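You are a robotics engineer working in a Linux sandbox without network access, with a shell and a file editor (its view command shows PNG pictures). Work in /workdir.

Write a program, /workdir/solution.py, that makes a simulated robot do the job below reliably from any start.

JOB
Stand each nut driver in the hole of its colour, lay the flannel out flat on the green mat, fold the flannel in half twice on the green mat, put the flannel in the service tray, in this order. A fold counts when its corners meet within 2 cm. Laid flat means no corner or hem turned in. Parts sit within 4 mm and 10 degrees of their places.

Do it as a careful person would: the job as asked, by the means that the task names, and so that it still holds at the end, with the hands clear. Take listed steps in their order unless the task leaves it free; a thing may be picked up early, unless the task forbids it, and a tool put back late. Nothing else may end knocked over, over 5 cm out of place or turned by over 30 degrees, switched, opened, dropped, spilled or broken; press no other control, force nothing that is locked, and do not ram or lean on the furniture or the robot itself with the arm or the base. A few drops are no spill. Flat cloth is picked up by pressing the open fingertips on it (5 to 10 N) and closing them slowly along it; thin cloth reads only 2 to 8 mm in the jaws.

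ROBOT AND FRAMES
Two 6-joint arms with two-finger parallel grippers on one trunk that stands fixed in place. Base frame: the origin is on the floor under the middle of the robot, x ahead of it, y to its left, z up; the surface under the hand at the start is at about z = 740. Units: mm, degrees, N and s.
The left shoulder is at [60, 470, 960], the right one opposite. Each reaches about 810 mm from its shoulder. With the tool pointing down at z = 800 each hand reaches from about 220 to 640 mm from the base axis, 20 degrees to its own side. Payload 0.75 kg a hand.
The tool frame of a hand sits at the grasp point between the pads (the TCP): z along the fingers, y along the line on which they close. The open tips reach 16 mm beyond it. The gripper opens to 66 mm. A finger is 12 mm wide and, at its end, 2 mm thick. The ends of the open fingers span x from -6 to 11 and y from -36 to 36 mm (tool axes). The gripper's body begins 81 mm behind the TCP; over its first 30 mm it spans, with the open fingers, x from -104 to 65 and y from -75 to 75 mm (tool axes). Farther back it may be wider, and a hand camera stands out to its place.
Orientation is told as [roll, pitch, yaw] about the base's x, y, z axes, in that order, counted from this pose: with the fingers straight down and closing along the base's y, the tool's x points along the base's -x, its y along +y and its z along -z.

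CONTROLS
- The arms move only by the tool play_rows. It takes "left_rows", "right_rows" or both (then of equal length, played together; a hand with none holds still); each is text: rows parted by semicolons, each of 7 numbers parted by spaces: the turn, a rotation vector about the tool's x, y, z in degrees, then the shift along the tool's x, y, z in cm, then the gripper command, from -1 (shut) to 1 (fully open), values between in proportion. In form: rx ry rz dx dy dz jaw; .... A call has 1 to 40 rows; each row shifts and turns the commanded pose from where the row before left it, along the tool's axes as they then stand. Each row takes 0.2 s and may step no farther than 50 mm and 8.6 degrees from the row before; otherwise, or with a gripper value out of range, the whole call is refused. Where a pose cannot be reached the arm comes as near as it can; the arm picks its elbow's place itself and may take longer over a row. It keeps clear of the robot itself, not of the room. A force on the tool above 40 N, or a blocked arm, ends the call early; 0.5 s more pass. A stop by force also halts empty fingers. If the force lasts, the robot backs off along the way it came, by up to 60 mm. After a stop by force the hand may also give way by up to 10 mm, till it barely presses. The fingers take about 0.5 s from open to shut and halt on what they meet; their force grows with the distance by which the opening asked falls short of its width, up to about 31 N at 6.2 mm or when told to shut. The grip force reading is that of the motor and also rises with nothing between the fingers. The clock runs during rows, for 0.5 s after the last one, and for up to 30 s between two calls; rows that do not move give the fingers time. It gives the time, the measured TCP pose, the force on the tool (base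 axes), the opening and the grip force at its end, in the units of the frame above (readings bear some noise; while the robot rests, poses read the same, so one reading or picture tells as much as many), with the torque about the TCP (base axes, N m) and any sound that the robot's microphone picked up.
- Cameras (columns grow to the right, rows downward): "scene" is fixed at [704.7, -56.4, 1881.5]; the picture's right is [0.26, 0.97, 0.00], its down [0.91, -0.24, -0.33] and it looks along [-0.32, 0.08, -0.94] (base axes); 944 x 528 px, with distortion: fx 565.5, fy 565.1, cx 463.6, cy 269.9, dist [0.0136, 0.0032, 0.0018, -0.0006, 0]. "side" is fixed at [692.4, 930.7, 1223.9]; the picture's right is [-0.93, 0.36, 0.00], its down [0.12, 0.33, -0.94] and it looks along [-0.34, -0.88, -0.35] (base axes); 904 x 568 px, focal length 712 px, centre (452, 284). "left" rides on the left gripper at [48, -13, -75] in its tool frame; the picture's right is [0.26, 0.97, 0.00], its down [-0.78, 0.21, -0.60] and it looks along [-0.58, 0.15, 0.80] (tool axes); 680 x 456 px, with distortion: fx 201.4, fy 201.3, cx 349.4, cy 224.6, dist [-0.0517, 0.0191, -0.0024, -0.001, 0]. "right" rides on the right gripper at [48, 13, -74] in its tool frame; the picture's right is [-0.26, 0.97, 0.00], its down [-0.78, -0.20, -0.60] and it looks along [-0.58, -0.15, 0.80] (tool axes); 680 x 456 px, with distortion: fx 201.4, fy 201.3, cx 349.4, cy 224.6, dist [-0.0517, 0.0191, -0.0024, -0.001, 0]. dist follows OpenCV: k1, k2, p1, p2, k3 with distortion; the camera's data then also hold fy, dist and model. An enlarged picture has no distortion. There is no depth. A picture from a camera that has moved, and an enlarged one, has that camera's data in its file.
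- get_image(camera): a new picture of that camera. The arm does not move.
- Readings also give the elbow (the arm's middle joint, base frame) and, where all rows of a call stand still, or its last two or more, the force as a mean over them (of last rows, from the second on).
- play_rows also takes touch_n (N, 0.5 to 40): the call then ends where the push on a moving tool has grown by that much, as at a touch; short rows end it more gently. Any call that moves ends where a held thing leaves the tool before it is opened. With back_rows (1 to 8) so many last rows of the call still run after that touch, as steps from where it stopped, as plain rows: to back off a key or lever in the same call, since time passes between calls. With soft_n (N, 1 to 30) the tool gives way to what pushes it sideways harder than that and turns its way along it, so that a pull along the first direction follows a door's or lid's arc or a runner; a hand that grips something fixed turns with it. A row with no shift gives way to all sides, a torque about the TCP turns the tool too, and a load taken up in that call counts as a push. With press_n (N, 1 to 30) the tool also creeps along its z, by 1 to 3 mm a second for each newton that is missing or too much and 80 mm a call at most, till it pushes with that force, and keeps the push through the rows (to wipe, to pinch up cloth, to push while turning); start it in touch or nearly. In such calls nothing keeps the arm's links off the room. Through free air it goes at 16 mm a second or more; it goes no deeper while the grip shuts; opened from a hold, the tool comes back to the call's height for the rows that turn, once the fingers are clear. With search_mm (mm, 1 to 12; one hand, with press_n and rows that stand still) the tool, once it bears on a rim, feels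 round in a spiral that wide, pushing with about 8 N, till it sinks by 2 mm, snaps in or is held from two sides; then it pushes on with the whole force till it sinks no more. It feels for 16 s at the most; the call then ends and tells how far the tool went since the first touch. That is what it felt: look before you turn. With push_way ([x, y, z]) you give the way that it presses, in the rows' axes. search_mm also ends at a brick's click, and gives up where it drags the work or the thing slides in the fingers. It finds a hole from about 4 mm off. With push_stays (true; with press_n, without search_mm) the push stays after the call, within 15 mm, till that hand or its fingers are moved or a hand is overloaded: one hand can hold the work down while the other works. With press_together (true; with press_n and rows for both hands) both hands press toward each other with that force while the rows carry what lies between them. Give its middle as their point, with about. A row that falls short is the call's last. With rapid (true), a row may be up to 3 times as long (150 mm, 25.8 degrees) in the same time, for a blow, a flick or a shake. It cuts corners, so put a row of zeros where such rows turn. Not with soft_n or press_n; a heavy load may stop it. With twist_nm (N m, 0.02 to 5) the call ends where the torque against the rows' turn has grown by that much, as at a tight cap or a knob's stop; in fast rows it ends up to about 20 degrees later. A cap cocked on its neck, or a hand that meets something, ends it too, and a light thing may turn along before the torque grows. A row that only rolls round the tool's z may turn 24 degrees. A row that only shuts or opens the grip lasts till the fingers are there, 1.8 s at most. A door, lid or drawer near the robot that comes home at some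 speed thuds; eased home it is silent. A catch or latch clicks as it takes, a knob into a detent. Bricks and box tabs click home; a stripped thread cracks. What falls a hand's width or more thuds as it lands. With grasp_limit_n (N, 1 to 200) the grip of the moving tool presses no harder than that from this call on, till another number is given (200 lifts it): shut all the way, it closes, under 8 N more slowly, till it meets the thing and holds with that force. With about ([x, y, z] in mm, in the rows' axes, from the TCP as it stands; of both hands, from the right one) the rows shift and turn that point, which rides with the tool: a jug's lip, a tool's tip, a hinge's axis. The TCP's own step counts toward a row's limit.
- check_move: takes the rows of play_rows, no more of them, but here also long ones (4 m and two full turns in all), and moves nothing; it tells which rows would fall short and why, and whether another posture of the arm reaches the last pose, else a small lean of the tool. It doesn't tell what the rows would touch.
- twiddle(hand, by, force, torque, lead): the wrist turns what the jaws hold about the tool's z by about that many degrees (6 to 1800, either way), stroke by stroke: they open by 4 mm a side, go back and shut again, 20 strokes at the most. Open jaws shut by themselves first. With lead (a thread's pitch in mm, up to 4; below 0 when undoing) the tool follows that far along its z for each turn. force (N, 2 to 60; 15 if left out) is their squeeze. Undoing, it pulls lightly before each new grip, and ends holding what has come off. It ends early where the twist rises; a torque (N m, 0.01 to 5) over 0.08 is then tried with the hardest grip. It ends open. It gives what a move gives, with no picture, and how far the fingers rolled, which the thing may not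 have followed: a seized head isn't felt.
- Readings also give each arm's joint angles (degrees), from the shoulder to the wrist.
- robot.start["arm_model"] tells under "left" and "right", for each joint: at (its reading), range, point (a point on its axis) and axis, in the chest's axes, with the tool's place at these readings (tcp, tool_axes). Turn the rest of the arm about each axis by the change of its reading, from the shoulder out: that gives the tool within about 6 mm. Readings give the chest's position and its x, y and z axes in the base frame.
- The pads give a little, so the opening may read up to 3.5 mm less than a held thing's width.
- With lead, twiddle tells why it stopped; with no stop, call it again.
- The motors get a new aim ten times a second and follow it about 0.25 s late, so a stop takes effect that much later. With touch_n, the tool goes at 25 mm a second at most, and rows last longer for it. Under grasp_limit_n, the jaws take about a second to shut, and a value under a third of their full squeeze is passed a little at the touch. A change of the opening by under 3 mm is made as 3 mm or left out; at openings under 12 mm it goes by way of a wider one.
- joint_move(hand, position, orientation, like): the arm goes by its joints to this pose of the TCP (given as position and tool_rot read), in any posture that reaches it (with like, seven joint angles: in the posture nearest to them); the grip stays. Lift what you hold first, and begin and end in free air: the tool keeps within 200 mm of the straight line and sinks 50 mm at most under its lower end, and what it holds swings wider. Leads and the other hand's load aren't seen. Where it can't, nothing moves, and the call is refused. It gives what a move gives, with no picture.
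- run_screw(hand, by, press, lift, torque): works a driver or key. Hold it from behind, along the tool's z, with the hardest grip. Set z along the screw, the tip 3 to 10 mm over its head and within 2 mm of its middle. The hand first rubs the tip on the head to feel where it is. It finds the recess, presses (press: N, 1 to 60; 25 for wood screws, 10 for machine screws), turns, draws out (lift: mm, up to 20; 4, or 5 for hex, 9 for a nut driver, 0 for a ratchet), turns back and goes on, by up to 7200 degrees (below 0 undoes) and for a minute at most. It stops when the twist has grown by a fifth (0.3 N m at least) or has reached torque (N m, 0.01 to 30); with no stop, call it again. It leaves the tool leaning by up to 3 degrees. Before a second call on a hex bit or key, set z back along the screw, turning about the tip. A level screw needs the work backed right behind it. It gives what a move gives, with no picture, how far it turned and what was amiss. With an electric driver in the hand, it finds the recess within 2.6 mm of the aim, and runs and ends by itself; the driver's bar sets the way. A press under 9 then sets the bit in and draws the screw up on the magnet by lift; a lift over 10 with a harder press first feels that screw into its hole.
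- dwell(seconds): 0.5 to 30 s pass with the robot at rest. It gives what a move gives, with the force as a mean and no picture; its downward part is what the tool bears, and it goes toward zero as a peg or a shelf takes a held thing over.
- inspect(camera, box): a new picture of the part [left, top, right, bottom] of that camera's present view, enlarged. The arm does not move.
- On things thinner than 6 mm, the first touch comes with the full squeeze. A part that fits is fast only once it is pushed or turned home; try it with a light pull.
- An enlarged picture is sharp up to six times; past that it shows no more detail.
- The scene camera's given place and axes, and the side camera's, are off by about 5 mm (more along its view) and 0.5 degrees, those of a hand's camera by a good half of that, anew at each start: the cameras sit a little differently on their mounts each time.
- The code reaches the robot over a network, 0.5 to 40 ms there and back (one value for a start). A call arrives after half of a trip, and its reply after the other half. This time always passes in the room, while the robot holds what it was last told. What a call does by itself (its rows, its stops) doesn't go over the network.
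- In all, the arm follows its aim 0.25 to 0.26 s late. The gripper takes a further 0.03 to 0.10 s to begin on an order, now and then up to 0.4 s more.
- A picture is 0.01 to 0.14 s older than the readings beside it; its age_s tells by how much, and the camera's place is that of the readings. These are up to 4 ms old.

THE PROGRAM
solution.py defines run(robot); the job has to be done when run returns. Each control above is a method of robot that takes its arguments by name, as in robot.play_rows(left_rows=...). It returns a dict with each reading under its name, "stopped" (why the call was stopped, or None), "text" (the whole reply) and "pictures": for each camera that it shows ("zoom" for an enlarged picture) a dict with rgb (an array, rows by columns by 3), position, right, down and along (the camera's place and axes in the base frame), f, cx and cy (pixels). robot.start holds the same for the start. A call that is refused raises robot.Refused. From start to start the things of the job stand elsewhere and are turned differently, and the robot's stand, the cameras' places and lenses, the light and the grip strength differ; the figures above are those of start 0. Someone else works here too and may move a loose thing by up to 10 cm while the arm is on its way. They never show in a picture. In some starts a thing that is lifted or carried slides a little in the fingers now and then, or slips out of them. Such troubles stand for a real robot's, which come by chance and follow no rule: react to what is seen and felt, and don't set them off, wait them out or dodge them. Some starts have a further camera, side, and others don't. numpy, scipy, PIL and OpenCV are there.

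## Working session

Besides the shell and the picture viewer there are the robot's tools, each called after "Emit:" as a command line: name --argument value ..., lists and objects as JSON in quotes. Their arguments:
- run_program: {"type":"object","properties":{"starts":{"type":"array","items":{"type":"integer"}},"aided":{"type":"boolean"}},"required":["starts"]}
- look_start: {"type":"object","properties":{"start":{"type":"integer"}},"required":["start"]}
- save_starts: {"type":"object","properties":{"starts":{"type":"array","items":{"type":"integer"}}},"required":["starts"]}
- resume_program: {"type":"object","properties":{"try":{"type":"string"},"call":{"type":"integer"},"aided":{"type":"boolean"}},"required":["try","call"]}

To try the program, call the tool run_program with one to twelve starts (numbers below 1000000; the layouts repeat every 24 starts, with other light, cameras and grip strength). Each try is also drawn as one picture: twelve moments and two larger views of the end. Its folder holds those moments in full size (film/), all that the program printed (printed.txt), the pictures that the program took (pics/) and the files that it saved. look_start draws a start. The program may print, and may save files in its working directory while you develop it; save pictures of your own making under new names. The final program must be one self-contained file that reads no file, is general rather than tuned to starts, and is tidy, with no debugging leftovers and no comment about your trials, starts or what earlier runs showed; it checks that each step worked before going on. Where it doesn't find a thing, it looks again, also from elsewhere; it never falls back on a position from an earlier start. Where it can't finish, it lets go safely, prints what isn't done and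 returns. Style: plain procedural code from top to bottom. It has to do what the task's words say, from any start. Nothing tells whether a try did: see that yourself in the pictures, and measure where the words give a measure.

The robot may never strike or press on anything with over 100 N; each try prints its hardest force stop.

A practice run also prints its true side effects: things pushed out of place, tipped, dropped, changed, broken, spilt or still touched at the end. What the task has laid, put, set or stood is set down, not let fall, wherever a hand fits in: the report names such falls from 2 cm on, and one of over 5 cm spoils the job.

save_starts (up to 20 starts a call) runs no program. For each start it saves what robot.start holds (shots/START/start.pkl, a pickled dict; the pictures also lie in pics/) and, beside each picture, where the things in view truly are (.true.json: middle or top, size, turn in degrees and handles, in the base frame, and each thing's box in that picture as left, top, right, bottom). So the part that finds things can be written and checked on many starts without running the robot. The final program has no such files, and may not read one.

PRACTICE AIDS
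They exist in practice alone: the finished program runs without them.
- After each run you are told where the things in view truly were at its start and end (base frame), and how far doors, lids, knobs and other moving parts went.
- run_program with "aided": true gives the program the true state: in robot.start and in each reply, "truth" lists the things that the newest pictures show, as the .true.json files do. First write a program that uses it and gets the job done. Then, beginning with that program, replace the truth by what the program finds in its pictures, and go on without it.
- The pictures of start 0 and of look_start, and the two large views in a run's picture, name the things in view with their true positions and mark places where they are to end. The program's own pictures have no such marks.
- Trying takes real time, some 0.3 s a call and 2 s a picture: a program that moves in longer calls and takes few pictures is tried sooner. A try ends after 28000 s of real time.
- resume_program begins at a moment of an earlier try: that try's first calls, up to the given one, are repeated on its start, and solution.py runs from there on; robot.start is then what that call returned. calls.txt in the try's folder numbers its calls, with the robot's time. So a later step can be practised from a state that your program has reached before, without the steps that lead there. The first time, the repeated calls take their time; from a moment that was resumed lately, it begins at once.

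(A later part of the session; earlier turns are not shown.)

```bash
cd /workdir; ls; wc -l src/*; ls runs | tail -20
```

```text
dev
pics
runs
shots
solution.py
src
start0
   192 src/a_geometry.py
   115 src/b_cameras.py
   229 src/c_landmarks.py
   287 src/d_motion.py
    67 src/e_survey.py
   221 src/f_drivers.py
   172 src/g_standing.py
   160 src/h_cloth_sight.py
    66 src/i_hanging_sight.py
   242 src/j_cloth_moves.py
   253 src/k_spreading.py
    97 src/l_folding.py
    52 src/m_stowing.py
    79 src/y_dev.py
  2232 total
048_start10
048_start14
048_start2
048_start3
048_start7
049_start0
049_start10
049_start14
049_start18
049_start2
049_start20
049_start5
049_start7
050_start1
050_start13
050_start15
050_start19
050_start3
050_start4
051_start19
```

Emit:
resume_program --try "runs/050_start19" --call 39

```text
start 19: the program ran to its end; ended at 76 s after 36 calls; force stops 0; side effects: none; picture: runs/052_start19/film.png
truly, at the start (base frame, mm): service tray middle [413.0, 282.0, 769.0], turned -90.0 degrees; red nut driver middle [393.0, 213.0, 756.0], turned -90.0 degrees; orange nut driver middle [393.0, 397.0, 756.0], turned -90.0 degrees; yellow nut driver middle [393.0, 167.0, 756.0], turned -90.0 degrees; green nut driver middle [393.0, 305.0, 756.0], turned -90.0 degrees; blue nut driver middle [394.0, 351.0, 756.0], turned -90.0 degrees; black nut driver middle [393.0, 259.0, 756.0], turned -90.0 degrees; flannel middle [419.0, -127.0, 763.0], its own corners [[491.0, -135.0, 743.0], [406.0, -247.0, 742.0], [320.0, -148.0, 741.0], [493.0, -36.0, 741.0]], 18% lying open; green mat top [440.0, -128.0, 740.0], turned -90.0 degrees; service tray top [392.0, 282.0, 746.0], turned -90.0 degrees
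truly, at the end (base frame, mm): service tray middle [413.0, 282.0, 769.0], turned -90.0 degrees; red nut driver middle [393.0, 213.0, 756.0], turned -90.0 degrees; orange nut driver middle [393.0, 397.0, 756.0], turned -90.0 degrees; yellow nut driver middle [393.0, 167.0, 756.0], turned -90.0 degrees; green nut driver middle [393.0, 305.0, 756.0], turned -90.0 degrees; blue nut driver middle [394.0, 351.0, 756.0], turned -90.0 degrees; black nut driver middle [393.0, 259.0, 756.0], turned -90.0 degrees; flannel middle [419.0, -127.0, 763.0], its own corners [[491.0, -135.0, 743.0], [406.0, -247.0, 742.0], [320.0, -148.0, 741.0], [493.0, -36.0, 741.0]], 18% lying open; green mat top [440.0, -128.0, 740.0], turned -90.0 degrees; service tray top [392.0, 282.0, 746.0], turned -90.0 degrees; folded blue work t-shirt middle [463.0, 621.0, 769.0], turned -89.0 degrees; folded blue work t-shirt middle [480.0, 626.0, 749.0], turned -91.0 degrees
```

```bash
cd /workdir; grep -a "^CHK\|Error" runs/052_start19/log.txt; tail -30 solution.py
```

```text
CHK left 90 0 0 740 tip x 254.0 corner 4 [179.  25. 837.] 2 robot's body
CHK left 90 0 10 740 tip x 271.0 corner 4 [180.3  25.  822.5] 2 robot's body
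CHK left 90 0 20 752 tip x 287.0 corner 4 [183.3  25.  817.5] 2 robot's body
CHK left 90 0 30 752 tip x 300.0 corner 4 [186.5  25.  798.5] 2 robot's body
CHK left 90 0 -15 740 tip x 220.0 corner 4 [172.7  25.  853.1] 2 robot's body
CHK left 90 20 0 740 tip x 254.0 corner 4 [179.   58.5 832.9] 2 robot's body
CHK left 90 20 20 752 tip x 287.0 corner 4 [184.8  58.5 813.6] 2 robot's body
CHK left 70 0 5 740 tip x 259.0 corner 4 [182.   -0.3 830.6] 2 robot's body
CHK left 110 0 5 740 tip x 264.0 corner 4 [183.6  51.  830.3] 2 robot's body
CHK left 45 0 0 740 tip x 238.0 corner 2 [163.8  40.6 837. ] 2 robot's body
CHK left 0 0 0 740 tip x 233.0 corner 2 [173. -15. 837.] 2 robot's body
CHK left 0 20 0 740 tip x 267.0 corner 2 [177.4 -15.  810.6] 2 robot's body
CHK left 90 0 0 770 tip x 236.0 corner 4 [161.  25. 867.] 2 robot's body
CHK left 90 0 0 800 tip x 227.0 corner 4 [152.  25. 897.] 2 robot's body
CHK left 90 0 0 830 tip x 215.0 corner 4 [140.  25. 927.] 2 robot's body
CHK left 90 0 0 860 every row is in reach
CHK right 90 0 0 740 tip x 254.0 corner 5 [ 179. -395.  837.] 2 robot's body
CHK right 90 0 10 740 tip x 271.0 corner 5 [ 180.3 -395.   822.5] 2 robot's body
CHK right 90 0 20 752 tip x 155.0 corner 5 [  51.3 -395.   817.5] 1 this posture
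CHK right 90 0 30 752 tip x 177.0 corner 5 [  63.5 -395.   798.5] 1 this posture
CHK right 90 0 -15 740 tip x 220.0 corner 5 [ 172.7 -395.   853.1] 2 robot's body
CHK right 90 20 0 740 tip x 254.0 corner 5 [ 179.  -428.5  832.9] 2 robot's body
CHK right 90 20 20 752 tip x 160.0 corner 5 [  57.8 -428.5  813.6] 1 he shoulder)
CHK right 70 0 5 740 tip x 259.0 corner 5 [ 182.  -369.7  830.6] 2 robot's body
CHK right 110 0 5 740 tip x 264.0 corner 5 [ 183.6 -421.   830.3] 2 robot's body
CHK right 45 0 0 740 tip x 238.0 corner 3 [ 163.8 -410.6  837. ] 2 robot's body
CHK right 0 0 0 740 tip x 235.0 corner 2 [ 175. -445.  837.] 2 robot's body
CHK right 0 20 0 740 tip x 267.0 corner 2 [ 177.4 -445.   810.6] 2 robot's body
CHK right 90 0 0 770 tip x 238.0 corner 5 [ 163. -395.  867.] 2 robot's body
CHK right 90 0 0 800 tip x 229.0 corner 5 [ 154. -395.  897.] 2 robot's body
CHK right 90 0 0 830 tip x 217.0 corner 5 [ 142. -395.  927.] 2 robot's body
CHK right 90 0 0 860 tip x 201.0 corner 5 [ 126. -395.  957.] 2 robot's body
    span = S.span; x0 = max(230 - S.mat[0], -200); st = lambda x, h: abreast(from_frame(S.mat, [x0 + x, 190 + span - 382]), span, h)
    c = truth_now(); free = np.argsort(c[:, 2])[:2]; free = free[np.argsort(-c[free, 1])]
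    for name, course, opts in variants:
        glide([st(100, 370)]); glide([st(0, 340), st(*course[0])]); set_opening(HANDS, 0.0, 8)
        hang = (truth_now()[free] - [S.mat[0] + x0, 0, 740])[:, [0, 2]].ravel().astype(int)
        paths = {hand: [] for hand in HANDS}
        for x, h in course[1:]:
            for hand in HANDS: paths[hand].append(solve_near(hand, st(x, h)[hand], aimed_at(hand)[1], (paths[hand] or [S.goal[hand]])[-1]))
        stop = follow(paths, **opts)
        glide([st(290, 110)], step=18); a = truth_now()[free]; describe(cloth_on_table())
        log("LAID", name, stop or "", hang, "->", (a[:, 0] - S.mat[0] - x0).astype(int))
    return st, free
def run(robot):
    load_state(robot, '/workdir/runs/050_start19/stood.pkl'); note(robot.start); S.limit = 1e9
    try:
        out = []
        for hand, y in (("left", 30), ("right", -400)):
            travel(hand, postures(hand, np.array([380, y, 900.]), tool_axes(-90 if hand == "left" else 60))[0])
            for yaw, lean, tilt, z in [(90, 0, 0, 740), (90, 0, 10, 740), (90, 0, 20, 752), (90, 0, 30, 752), (90, 0, -15, 740), (90, 20, 0, 740), (90, 20, 20, 752), (70, 0, 5, 740), (110, 0, 5, 740), (45, 0, 0, 740), (0, 0, 0, 740), (0, 20, 0, 740), (90, 0, 0, 770), (90, 0, 0, 800), (90, 0, 0, 830), (90, 0, 0, 860)]:
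                axes = tipped(tool_axes(-yaw if hand == "left" else yaw, lean), 0, tilt); p0, a0 = S.command[hand]
                p1 = np.array([350, y, z]) - axes @ TIP
                rows = "%f %f %f %f %f %f 0.3; 0 0 0 %f %f %f 0.3" % (*turn_of(a0.T @ axes), *a0.T @ (p1 - p0) / 10, *axes.T @ [-20, 0, 0])
                t = S.robot.check_move(**{hand + "_rows": rows})["text"]; m = re.findall(r"row (\d+): ([^;]*); short by ([\d.]+)", t)
                if m:
                    x = 150 + float(m[-1][2]); pts = np.array([x, y, z]) - axes @ TIP + GRIPPER_CORNERS @ axes.T; k = np.argmin(pts[:, 0])
                    log("CHK", hand, yaw, lean, tilt, z, "tip x", x, "corner", k, pts[k], m[-1][0], m[-1][1][-12:])
                else: log("CHK", hand, yaw, lean, tilt, z, t[:150])
            park([hand], mat_corners())
    except Exception as e:
        import traceback; log(traceback.format_exc()); print('EXC', repr(e)[:100])
```

```bash
cd /workdir; cat src/a_geometry.py src/d_motion.py
```

```text
"""Stand six nut drivers in their holes, then spread, fold and stow a flannel.

Units are mm, degrees and N in the robot's base frame. A pose is a pair (position, axes).
"""
import re
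import time, pickle  # DEV
from types import SimpleNamespace

import cv2
import numpy as np
from scipy import ndimage
from scipy.optimize import least_squares, linear_sum_assignment
from scipy.spatial.transform import Rotation

HANDS = ("left", "right")
UP = np.array([0.0, 0.0, 1.0])
FINGERS_DOWN = np.diag([-1.0, 1.0, -1.0])

# The arms.
SHOULDER = {"left": np.array([60.0, 470.0, 960.0]), "right": np.array([60.0, -470.0, 960.0])}
JOINT_SIGN = {"left": np.array([-1, 1, 1, -1, 1, -1]), "right": np.ones(6)}
JOINT_LOW = np.array([-170.0, -100.0, 22.0, -171.0, -101.0, -171.0])
JOINT_HIGH = np.array([170.0, 68.6, 172.0, 171.0, 122.0, 171.0])
UPPER_ARM, FOREARM, WRIST = np.array([59.5, 0.0, 300.0]), 300.0, 199.75
TIP = np.array([5.0, 0.0, 16.0])  # between the fingertips, in the tool's axes
FULLY_OPEN = 66.0

# The workplace. The tray's x runs from its near wall to its rail, from the row of holes.
TABLE_Z = 740.0
MAT_HALF = np.array([200.0, 235.0])
RAIL_Z, TRAY_FLOOR_Z = 798.0, 746.0
TRAY_OUTSIDE = ((-267.0, -165.0), (25.0, 165.0))
TRAY_INSIDE = ((-259.0, -157.0), (-25.0, 157.0))
HOLE_PITCH, RING_RADIUS = 52.0, 16.0

S = SimpleNamespace()  # what the program knows of the robot and the room


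class Trouble(Exception):
    """A step could not be carried out."""


# ---------------------------------------------------------------- geometry

def unit(v):
    v = np.asarray(v, float)
    return v / (np.linalg.norm(v, axis=-1, keepdims=True) + 1e-12)


def length(v):
    return np.linalg.norm(v, axis=-1)


def at_height(xy, z):
    xy = np.asarray(xy, float)[..., :2]
    return np.concatenate([xy, np.full(xy.shape[:-1] + (1,), float(z))], -1)


def heading(v):
    return np.degrees(np.arctan2(v[1], v[0]))


def direction(angle):
    return np.array([np.cos(np.radians(angle)), np.sin(np.radians(angle))])


def across(v):
    return np.array([-v[1], v[0]])


def wrap(angle, period=360.0):
    return (angle + period / 2) % period - period / 2


def turned(vector):
    return cv2.Rodrigues(np.radians(np.asarray(vector, float)))[0]


def turn_of(axes):
    return Rotation.from_matrix(axes).as_rotvec(degrees=True)


def about_z(angle):
    c, s = direction(angle)
    return np.array([[c, -s, 0.0], [s, c, 0.0], [0.0, 0.0, 1.0]])


def about_y(angle):
    c, s = direction(angle)
    return np.array([[c, 0.0, s], [0.0, 1.0, 0.0], [-s, 0.0, c]])


def tool_axes(yaw, lean=0.0):
    """Fingers down and closing across the yaw, their tips leaning toward the yaw."""
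    return about_z(yaw) @ about_y(-lean) @ FINGERS_DOWN


def to_frame(frame, xy):
    """Base coordinates into those of a flat frame (x, y, yaw)."""
    return (np.asarray(xy, float)[..., :2] - frame[:2]) @ about_z(frame[2])[:2, :2]


def from_frame(frame, xy):
    return frame[:2] + np.asarray(xy, float)[..., :2] @ about_z(frame[2])[:2, :2].T


def within(frame, box, xy, margin=0.0):
    local = to_frame(frame, xy)
    return np.all((local > np.subtract(box[0], margin)) & (local < np.add(box[1], margin)), -1)


# ---------------------------------------------------------------- kinematics
# An arm's model holds six offsets of its joints, the shift of its base and the base's tilt.
# Without one, the fitted model is meant; AS_READ gives the pose that the robot reports.

AS_READ = np.zeros(11)
TCP = np.zeros(3)


def arm_chain(hand, q, model=None):
    """The tool's pose, with the axes of the six joints and a point on each."""
    model = S.model[hand] if model is None else model
    q, shoulder = q + model[:6], SHOULDER[hand] + model[6:9]
    waist = turned([model[9], model[10], 0]) @ about_z(q[0])
    fore = waist @ about_y(q[1] + q[2])
    roll = fore @ about_z(q[3])
    axes = roll @ about_y(q[4]) @ about_z(q[5])
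    elbow = shoulder + waist @ about_y(q[1]) @ UPPER_ARM
    wrist = elbow + FOREARM * fore[:, 2]
    spins = np.array([waist[:, 2], waist[:, 1], waist[:, 1], fore[:, 2], roll[:, 1], axes[:, 2]])
    return wrist + WRIST * axes[:, 2], axes, spins, np.array([shoulder, shoulder, elbow, wrist, wrist, wrist])


def tool_pose(hand, q, point=TCP, model=None):
    position, axes = arm_chain(hand, q, model)[:2]
    return position + axes @ point, axes


def solve_near(hand, place, axes, near, point=TIP, freedom=8.0, model=None):
    """Joint angles close to `near` that bring a point of the tool to a place.

    The orientation gives way at the joints' ends and where the wrist is straight.
    """
    low, high = (JOINT_LOW, JOINT_HIGH) if model is None else (JOINT_LOW - 30, JOINT_HIGH + 30)
    q = np.clip(near, low, high)
    for _ in range(25):
        position, now, spins, points = arm_chain(hand, q, model)
        position = position + now @ point
        slope = np.vstack([np.radians(np.cross(spins, position - points).T) * 8, spins.T, np.eye(6) / freedom])
        error = np.r_[(place - position) * 8, turn_of(axes @ now.T), (near - q) / freedom]
        step = np.linalg.lstsq(slope, error, rcond=None)[0]
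        stuck = ((q >= high) & (step > 0)) | ((q <= low) & (step < 0))
        if stuck.any():
            step = np.linalg.lstsq(slope * ~stuck, error, rcond=None)[0]
        size = np.abs(step).max()
        q = np.clip(q + step * min(1.0, 12.0 / (size + 1e-9)), low, high)
        if size < 0.01:
            break
    return q


def postures(hand, place, axes, point=TIP, margin=0.0):
    """All joint angles within the joints' ranges that give exactly this pose."""
    model = S.model[hand]
    level = turned([-model[9], -model[10], 0])
    wrist = level @ (place - axes @ (point + WRIST * UP) - SHOULDER[hand] - model[6:9])
    upper = length(UPPER_ARM)
    cosine = (wrist @ wrist - upper ** 2 - FOREARM ** 2) / (2 * upper * FOREARM)
    if abs(cosine) > 1:
        return []
    bend, crank = np.degrees(np.arccos(cosine)), heading(UPPER_ARM[[2, 0]])
    q1, q3 = heading(wrist), bend + crank
    q2 = heading([wrist[2], length(wrist[:2])]) - heading([upper, 0] + FOREARM * direction(bend)) - crank
    rest = (about_z(q1) @ about_y(q2 + q3)).T @ level @ axes
    q4, q6 = heading(rest[:2, 2]), heading([-rest[2, 0], rest[2, 1]])
    q5 = np.degrees(np.arccos(np.clip(rest[2, 2], -1, 1)))
    found = wrap(np.array([[q1, q2, q3, q4, q5, q6], [q1, q2, q3, q4 + 180, -q5, q6 + 180]]) - model[:6])
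    return [q for q in found if np.all((q > JOINT_LOW + margin) & (q < JOINT_HIGH - margin))]


def other_hand(hand):
    return HANDS[1 - HANDS.index(hand)]


def bearing(hand, place):
    return heading(np.asarray(place)[:2] - SHOULDER[hand][:2])


def distance_from(hand, place):
    return length(np.asarray(place)[..., :2] - SHOULDER[hand][:2])


# ---------------------------------------------------------------- moving the arms
# The joints stick: each comes to rest short of its command. So the command leads the wanted
# angle in the direction of travel, by a lag that is learned on the way.

USUAL_LAG = np.array([[-0.25, -1.0, -0.7, -0.5, -0.35, -0.6], [0.25, 0.3, 0.7, 0.5, 0.35, 0.6]])
GRIPPER_CORNERS = np.array([[5, -36, 16], [5, 36, 16], [65, -45, -81], [65, 45, -81], [0, -75, -81],
                            [0, 75, -81], [-104, -25, -81], [-104, 25, -81], [-55, 0, -70], [0, 0, -40]], float)
TRAVEL_Z = 915.0


def read_pose(reply, hand):
    axes = Rotation.from_euler("xyz", reply[hand + "_tool_rot"], degrees=True).as_matrix() @ FINGERS_DOWN
    return np.array(reply[hand + "_position"], float), axes


def note(reply):
    S.last = reply
    for hand in HANDS:
        rounded = np.delete(reply[hand + "_joint angles"], 2) * JOINT_SIGN[hand]
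        S.reading[hand] = solve_near(hand, *read_pose(reply, hand), rounded, TCP, 3.0, AS_READ)


def begin(robot):
    S.robot = robot
    S.model = {hand: np.zeros(11) for hand in HANDS}
    S.mount = {name: np.zeros(6) for name in HANDS + ("scene",)}
    S.reading, S.holes, S.tray, S.standing, S.lying, S.grip = {}, {}, None, set(), {}, {}
    note(robot.start)
    S.goal = dict(S.reading)
    S.command = {hand: read_pose(robot.start, hand) for hand in HANDS}
    S.lead = {hand: np.zeros(6) for hand in HANDS}
    S.lag = {hand: USUAL_LAG.copy() for hand in HANDS}
    S.opening = {hand: FULLY_OPEN for hand in HANDS}
    S.adrift = {hand: True for hand in HANDS}
    S.lens = {"scene": robot.start["pictures"]["scene"]}
    for hand in HANDS:
        place, axes = S.command[hand]
        S.lens[hand] = shifted(robot.start["pictures"][hand], axes.T, -axes.T @ place)


def width(hand):
    return S.last[hand + "_width"]


def now_at(hand, point=TIP):
    return tool_pose(hand, S.reading[hand], point)


def aimed_at(hand, point=TIP):
    return tool_pose(hand, S.goal[hand], point)


def go_by_joints(hand, q):
    """Command joint angles outright, which needs no straight path; returns whether that worked."""
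    place, axes = tool_pose(hand, q, TCP, AS_READ)
    angles = Rotation.from_matrix(axes @ FINGERS_DOWN).as_euler("xyz", degrees=True)
    try:
        note(S.robot.joint_move(hand=hand, position=place.tolist(), orientation=angles.tolist(),
                                like=np.insert(q * JOINT_SIGN[hand], 2, 0.0).tolist()))
    except S.robot.Refused as refusal:
        log("joint move refused", refusal)  # DEV
        return False
    S.command[hand], S.adrift[hand] = (place, axes), bool(S.last["stopped"])
    report([hand], 0, {"joints": 1}, S.last["stopped"])  # DEV
    return not S.adrift[hand]


def bulge(hand, q):
    """How far the fingertips stray from the straight line when the joints go to these angles."""
    ends = [tool_pose(hand, angles, TIP)[0] for angles in (S.reading[hand], q, (S.reading[hand] + q) / 2)]
    return length(ends[2] - (ends[0] + ends[1]) / 2)


def rows_for(commands, openings, pace):
    """Rows of text, the pose that each leaves commanded and the command that each belongs to."""
    rows, poses, sources = {hand: [] for hand in commands}, {hand: [S.command[hand]] for hand in commands}, []
    for i in range(len(next(iter(commands.values())))):
        aims = {hand: tool_pose(hand, commands[hand][i], TCP, AS_READ) for hand in commands}
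        moves = {hand: (aims[hand][0] - poses[hand][-1][0], turn_of(poses[hand][-1][1].T @ aims[hand][1]))
                 for hand in commands}
        parts = max(int(max(length(shift) / 49.5, length(turn) / 8.5) / pace) + 1 for shift, turn in moves.values())
        sources += [i] * parts
        for hand, (shift, turn) in moves.items():
            for _ in range(parts):
                place, axes = poses[hand][-1]
                jaw = 2 * openings[hand][i] / FULLY_OPEN - 1
                rows[hand].append(" ".join("%.4f" % v for v in (*turn / parts, *axes.T @ shift / parts / 10, jaw)))
                poses[hand].append((place + shift / parts, axes @ turned(turn / parts)))
    return rows, poses, sources


def play(commands, openings, **options):
    """Play commanded joint angles as rows; returns why the robot stopped early, or None."""
    rows, poses, sources = rows_for(commands, openings, 3 if "rapid" in options else 1)
    for first in range(0, len(sources), 40):
        note(S.robot.play_rows(**{hand + "_rows": "; ".join(rows[hand][first:first + 40]) for hand in rows}, **options))
        stopped, short = S.last["stopped"], re.search(r"row (\d+)[^()]*short", S.last["text"])
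        for hand in commands:
            S.command[hand] = poses[hand][min(first + 40, len(sources))]
            S.opening[hand] = openings[hand][-1]
        report(commands, len(sources), options, stopped or (short and "fell short"))  # DEV
        if short and not stopped:
            i = sources[first + int(short.group(1)) - 1]
            if all(bulge(hand, commands[hand][i]) < 15 and go_by_joints(hand, commands[hand][i]) for hand in commands):
                rest = [{hand: values[hand][i + 1:] for hand in commands} for values in (commands, openings)]
                return play(*rest, **options)
            stopped = "out of reach"
        if stopped or "press_n" in options:
            for hand in commands:
                axes = S.command[hand][1]
                S.goal[hand] = S.reading[hand]
                place, read_axes = tool_pose(hand, S.goal[hand] + S.lead[hand], TCP, AS_READ)
                S.command[hand] = (place, axes if length(turn_of(axes.T @ read_axes)) < 3 else read_axes)
                S.adrift[hand] = True
        if stopped:
            return stopped
    return None


def follow(paths, opening=None, **options):
    """Move through joint angles, one row each, the hands together."""
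    count = max(len(path) for path in paths.values())
    commands, openings = {}, {}
    for hand, path in paths.items():
        commands[hand] = []
        for q in list(path) + [path[-1]] * (count - len(path)):
            if np.abs(q - S.goal[hand]).max() > 1e-6:
                S.lead[hand] = np.clip(S.lead[hand] + 8 * (q - S.goal[hand]), *S.lag[hand])
            S.goal[hand] = q
            commands[hand].append(q + S.lead[hand])
        openings[hand] = np.broadcast_to(S.opening[hand] if opening is None else opening, count)
    return play(commands, openings, **options)


def anchor(hand):
    """In free air, set the command afresh after a stop has left it unknown."""
    q = S.reading[hand]
    if S.adrift[hand] and go_by_joints(hand, q + S.lead[hand]):
        S.goal[hand] = q


def settle(hands, tolerance=2.0, point=TIP):
    """In free air, nudge the joints that are off until the tool has come to where it is wanted."""
    for turn in range(4):
        commands = {}
        for hand in hands:
            if np.abs(S.goal[hand] - S.reading[hand]).max() > 3:
                S.goal[hand] = solve_near(hand, *aimed_at(hand, point), S.reading[hand], point)
            miss, lead, lag = S.goal[hand] - S.reading[hand], S.lead[hand], S.lag[hand]
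            pushing = np.array([lead <= lag[0] + 1e-6, lead >= lag[1] - 1e-6])
            if turn == 0 and not S.adrift[hand]:
                lag[:] = np.sort(np.clip(lag + 0.4 * miss * pushing, USUAL_LAG - 1.2, USUAL_LAG + 1.2), 0)
            place = now_at(hand, point)[0]
            if length(place - aimed_at(hand, point)[0]) > tolerance:
                _, _, spins, points = arm_chain(hand, S.reading[hand])
                matters = np.radians(np.abs(miss)) * length(np.cross(spins, place - points)) > 0.4 * tolerance
                middle, half = lag.mean(0), 0.4 * (lag[1] - lag[0])
                nudged = np.where(miss > 0, np.maximum(lead + 0.8 * miss, middle + half),
                                  np.minimum(lead + 0.8 * miss, middle - half))
                S.lead[hand] = np.where(matters, nudged, lead)
                if matters.any():
                    commands[hand] = [S.goal[hand] + S.lead[hand]]
        if not commands or play(commands, {hand: [S.opening[hand]] for hand in commands}):
            return


def line(hand, start, place, axes=None, point=TIP, step=36.0, count=None):
    """Joint angles along a straight line from those at `start`."""
    from_place, from_axes = tool_pose(hand, start, point)
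    turn = np.zeros(3) if axes is None else turn_of(from_axes.T @ axes)
    count = count or int(max(length(place - from_place) / step, length(turn) / 6.5)) + 1
    path = [start]
    for share in np.arange(1, count + 1) / count:
        aim = from_place + share * (place - from_place)
        path.append(solve_near(hand, aim, from_axes @ turned(share * turn), path[-1], point))
    return path[1:]


def move(hand, place, axes=None, point=TIP, step=36.0, opening=None, **options):
    return follow({hand: line(hand, S.goal[hand], place, axes, point, step)}, opening, **options)


def headroom(hand, q, load=(), ground=830.0):
    """How far the gripper and its load are above the ground and the things that stand on it."""
    points, as_read = (place + np.vstack([GRIPPER_CORNERS, *load]) @ axes.T
                       for place, axes in (tool_pose(hand, q), tool_pose(hand, q, TCP, AS_READ)))
    tops = np.where(np.minimum(points[:, 0], as_read[:, 0]) < 182, 864.0, ground)
    if S.holes:
        tops[within(S.tray, TRAY_OUTSIDE, points, 60 if ground > 785 else 0)] = 778.0 if ground > 730 else 765.0
        tops[within(S.tray, ((-25, -165), (25, 165)), points, 15)] = RAIL_Z + 8
        for colour in S.standing:
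            tops[length(points[:, :2] - S.holes[colour]) < 42] = 888.0
    return (points[:, 2] - tops).min()


def arms_apart(hand, q):
    """The width of the widest upright gap between this arm and the other one as it stands."""
    ways, spread = direction(np.arange(0, 360, 10.0)), []
    for arm, angles in ((hand, q), (other_hand(hand), S.reading[other_hand(hand)])):
        place, axes, _, joints = arm_chain(arm, angles)
        spread.append(((place + GRIPPER_CORNERS @ axes.T)[:, :2] @ ways, joints[:, :2] @ ways))
    return np.max(np.minimum(spread[0][0].min(0), spread[0][1].min(0) - 45) - np.maximum(spread[1][0].max(0), spread[1][1].max(0) + 45))


def swing(hand, start, end, load=(), spare=20.0, step=40.0):
    """Joint angles from one posture to another, raised where the gripper would come too low."""
    poses = [tool_pose(hand, start + share * (end - start)) for share in np.linspace(0, 1, 13)]
    count = int(12 * max(max(length(b[0] - a[0]) / step, length(turn_of(a[1].T @ b[1])) / 7.0)
                         for a, b in zip(poses, poses[1:]))) + 1
    count = max(count, int(np.abs(end - start).max() / 9) + 1)
    path = start + np.linspace(0, 1, count + 1)[:, None] * (end - start)
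    for _ in range(3):
        lack = np.array([max(0.0, spare - headroom(hand, q, load)) for q in path])
        lack[[0, -1]] = 0
        if lack.max() < 2:
            break
        rows = np.arange(len(path))
        lift = np.max(lack[:, None] - 15.0 * np.abs(rows[:, None] - rows), 0).clip(0)
        for i in rows[1:-1]:
            place, axes = tool_pose(hand, path[i])
            path[i] = solve_near(hand, place + lift[i] * UP, axes, path[i], TCP, 1.5)
    return list(path[1:])


def rise(hand, start, z):
    """Joint angles that take the fingertips straight up to a height, if they are lower."""
    tip = tool_pose(hand, start, TIP)[0]
    return line(hand, start, at_height(tip, z)) if tip[2] < z - 2 else [start]


def travel(hand, end, opening=None, floor=TRAVEL_Z):
    """Take an empty hand up, across and down to a posture."""
    for attempt in range(3):
        up = rise(hand, S.goal[hand], floor + 60 * attempt)
        down = rise(hand, end, floor + 60 * attempt)[::-1]
        if S.adrift[hand]:
            follow({hand: up})
            anchor(hand)
            up = [S.goal[hand]]
        if attempt == 2 and go_by_joints(hand, down[0]):
            S.goal[hand], up = down[0], down[:1]
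        stopped = follow({hand: up + swing(hand, up[-1], down[0]) + down[1:] + [end]}, opening)
        if not stopped:
            if np.abs(S.reading[hand] - end).max() > 12 and bulge(hand, end) < 25:
                go_by_joints(hand, end + S.lead[hand])
            return
    raise Trouble("the %s arm was stopped on its way: %s" % (hand, stopped))


def nearest_posture(hand, options):
    return min(options, key=lambda q: np.abs(q - S.goal[hand]).sum())


def set_opening(hands, opening, rows=2, **options):
    return follow({hand: [S.goal[hand]] * rows for hand in hands}, opening, **options)


def parking(hand, region):
    """A posture near the shoulder in which the hand hides nothing of a region from above."""
    outline = cv2.convexHull(project(camera_at("scene"), region).astype(np.float32))
    for inward in (0, 25, 50, 75):
        yaw = -inward if hand == "left" else inward
        place = at_height(SHOULDER[hand][:2] + 190 * direction(yaw), 990)
        q = nearest_posture(hand, postures(hand, place, tool_axes(yaw)))
        position, axes = tool_pose(hand, q)
        pixels = project(camera_at("scene"), position + GRIPPER_CORNERS @ axes.T)
        if all(cv2.pointPolygonTest(outline, tuple(pixel), True) < -4 for pixel in pixels):
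            break
    return q


def park(hands, region):
    for hand in hands:
        q = parking(hand, region)
        if np.abs(q - S.goal[hand]).max() > 3:
            travel(hand, q)


def mat_corners(margin=0.0):
    return at_height(from_frame(S.mat, (MAT_HALF + margin) * np.array([[-1, -1], [1, -1], [1, 1], [-1, 1]])), TABLE_Z)


def tray_corners(margin=0.0):
    (x0, y0), (x1, y1) = np.add(TRAY_OUTSIDE, [[-margin], [margin]])
    return at_height(from_frame(S.tray, [[x0, y0], [x1, y0], [x1, y1], [x0, y1]]), TRAY_FLOOR_Z)
```

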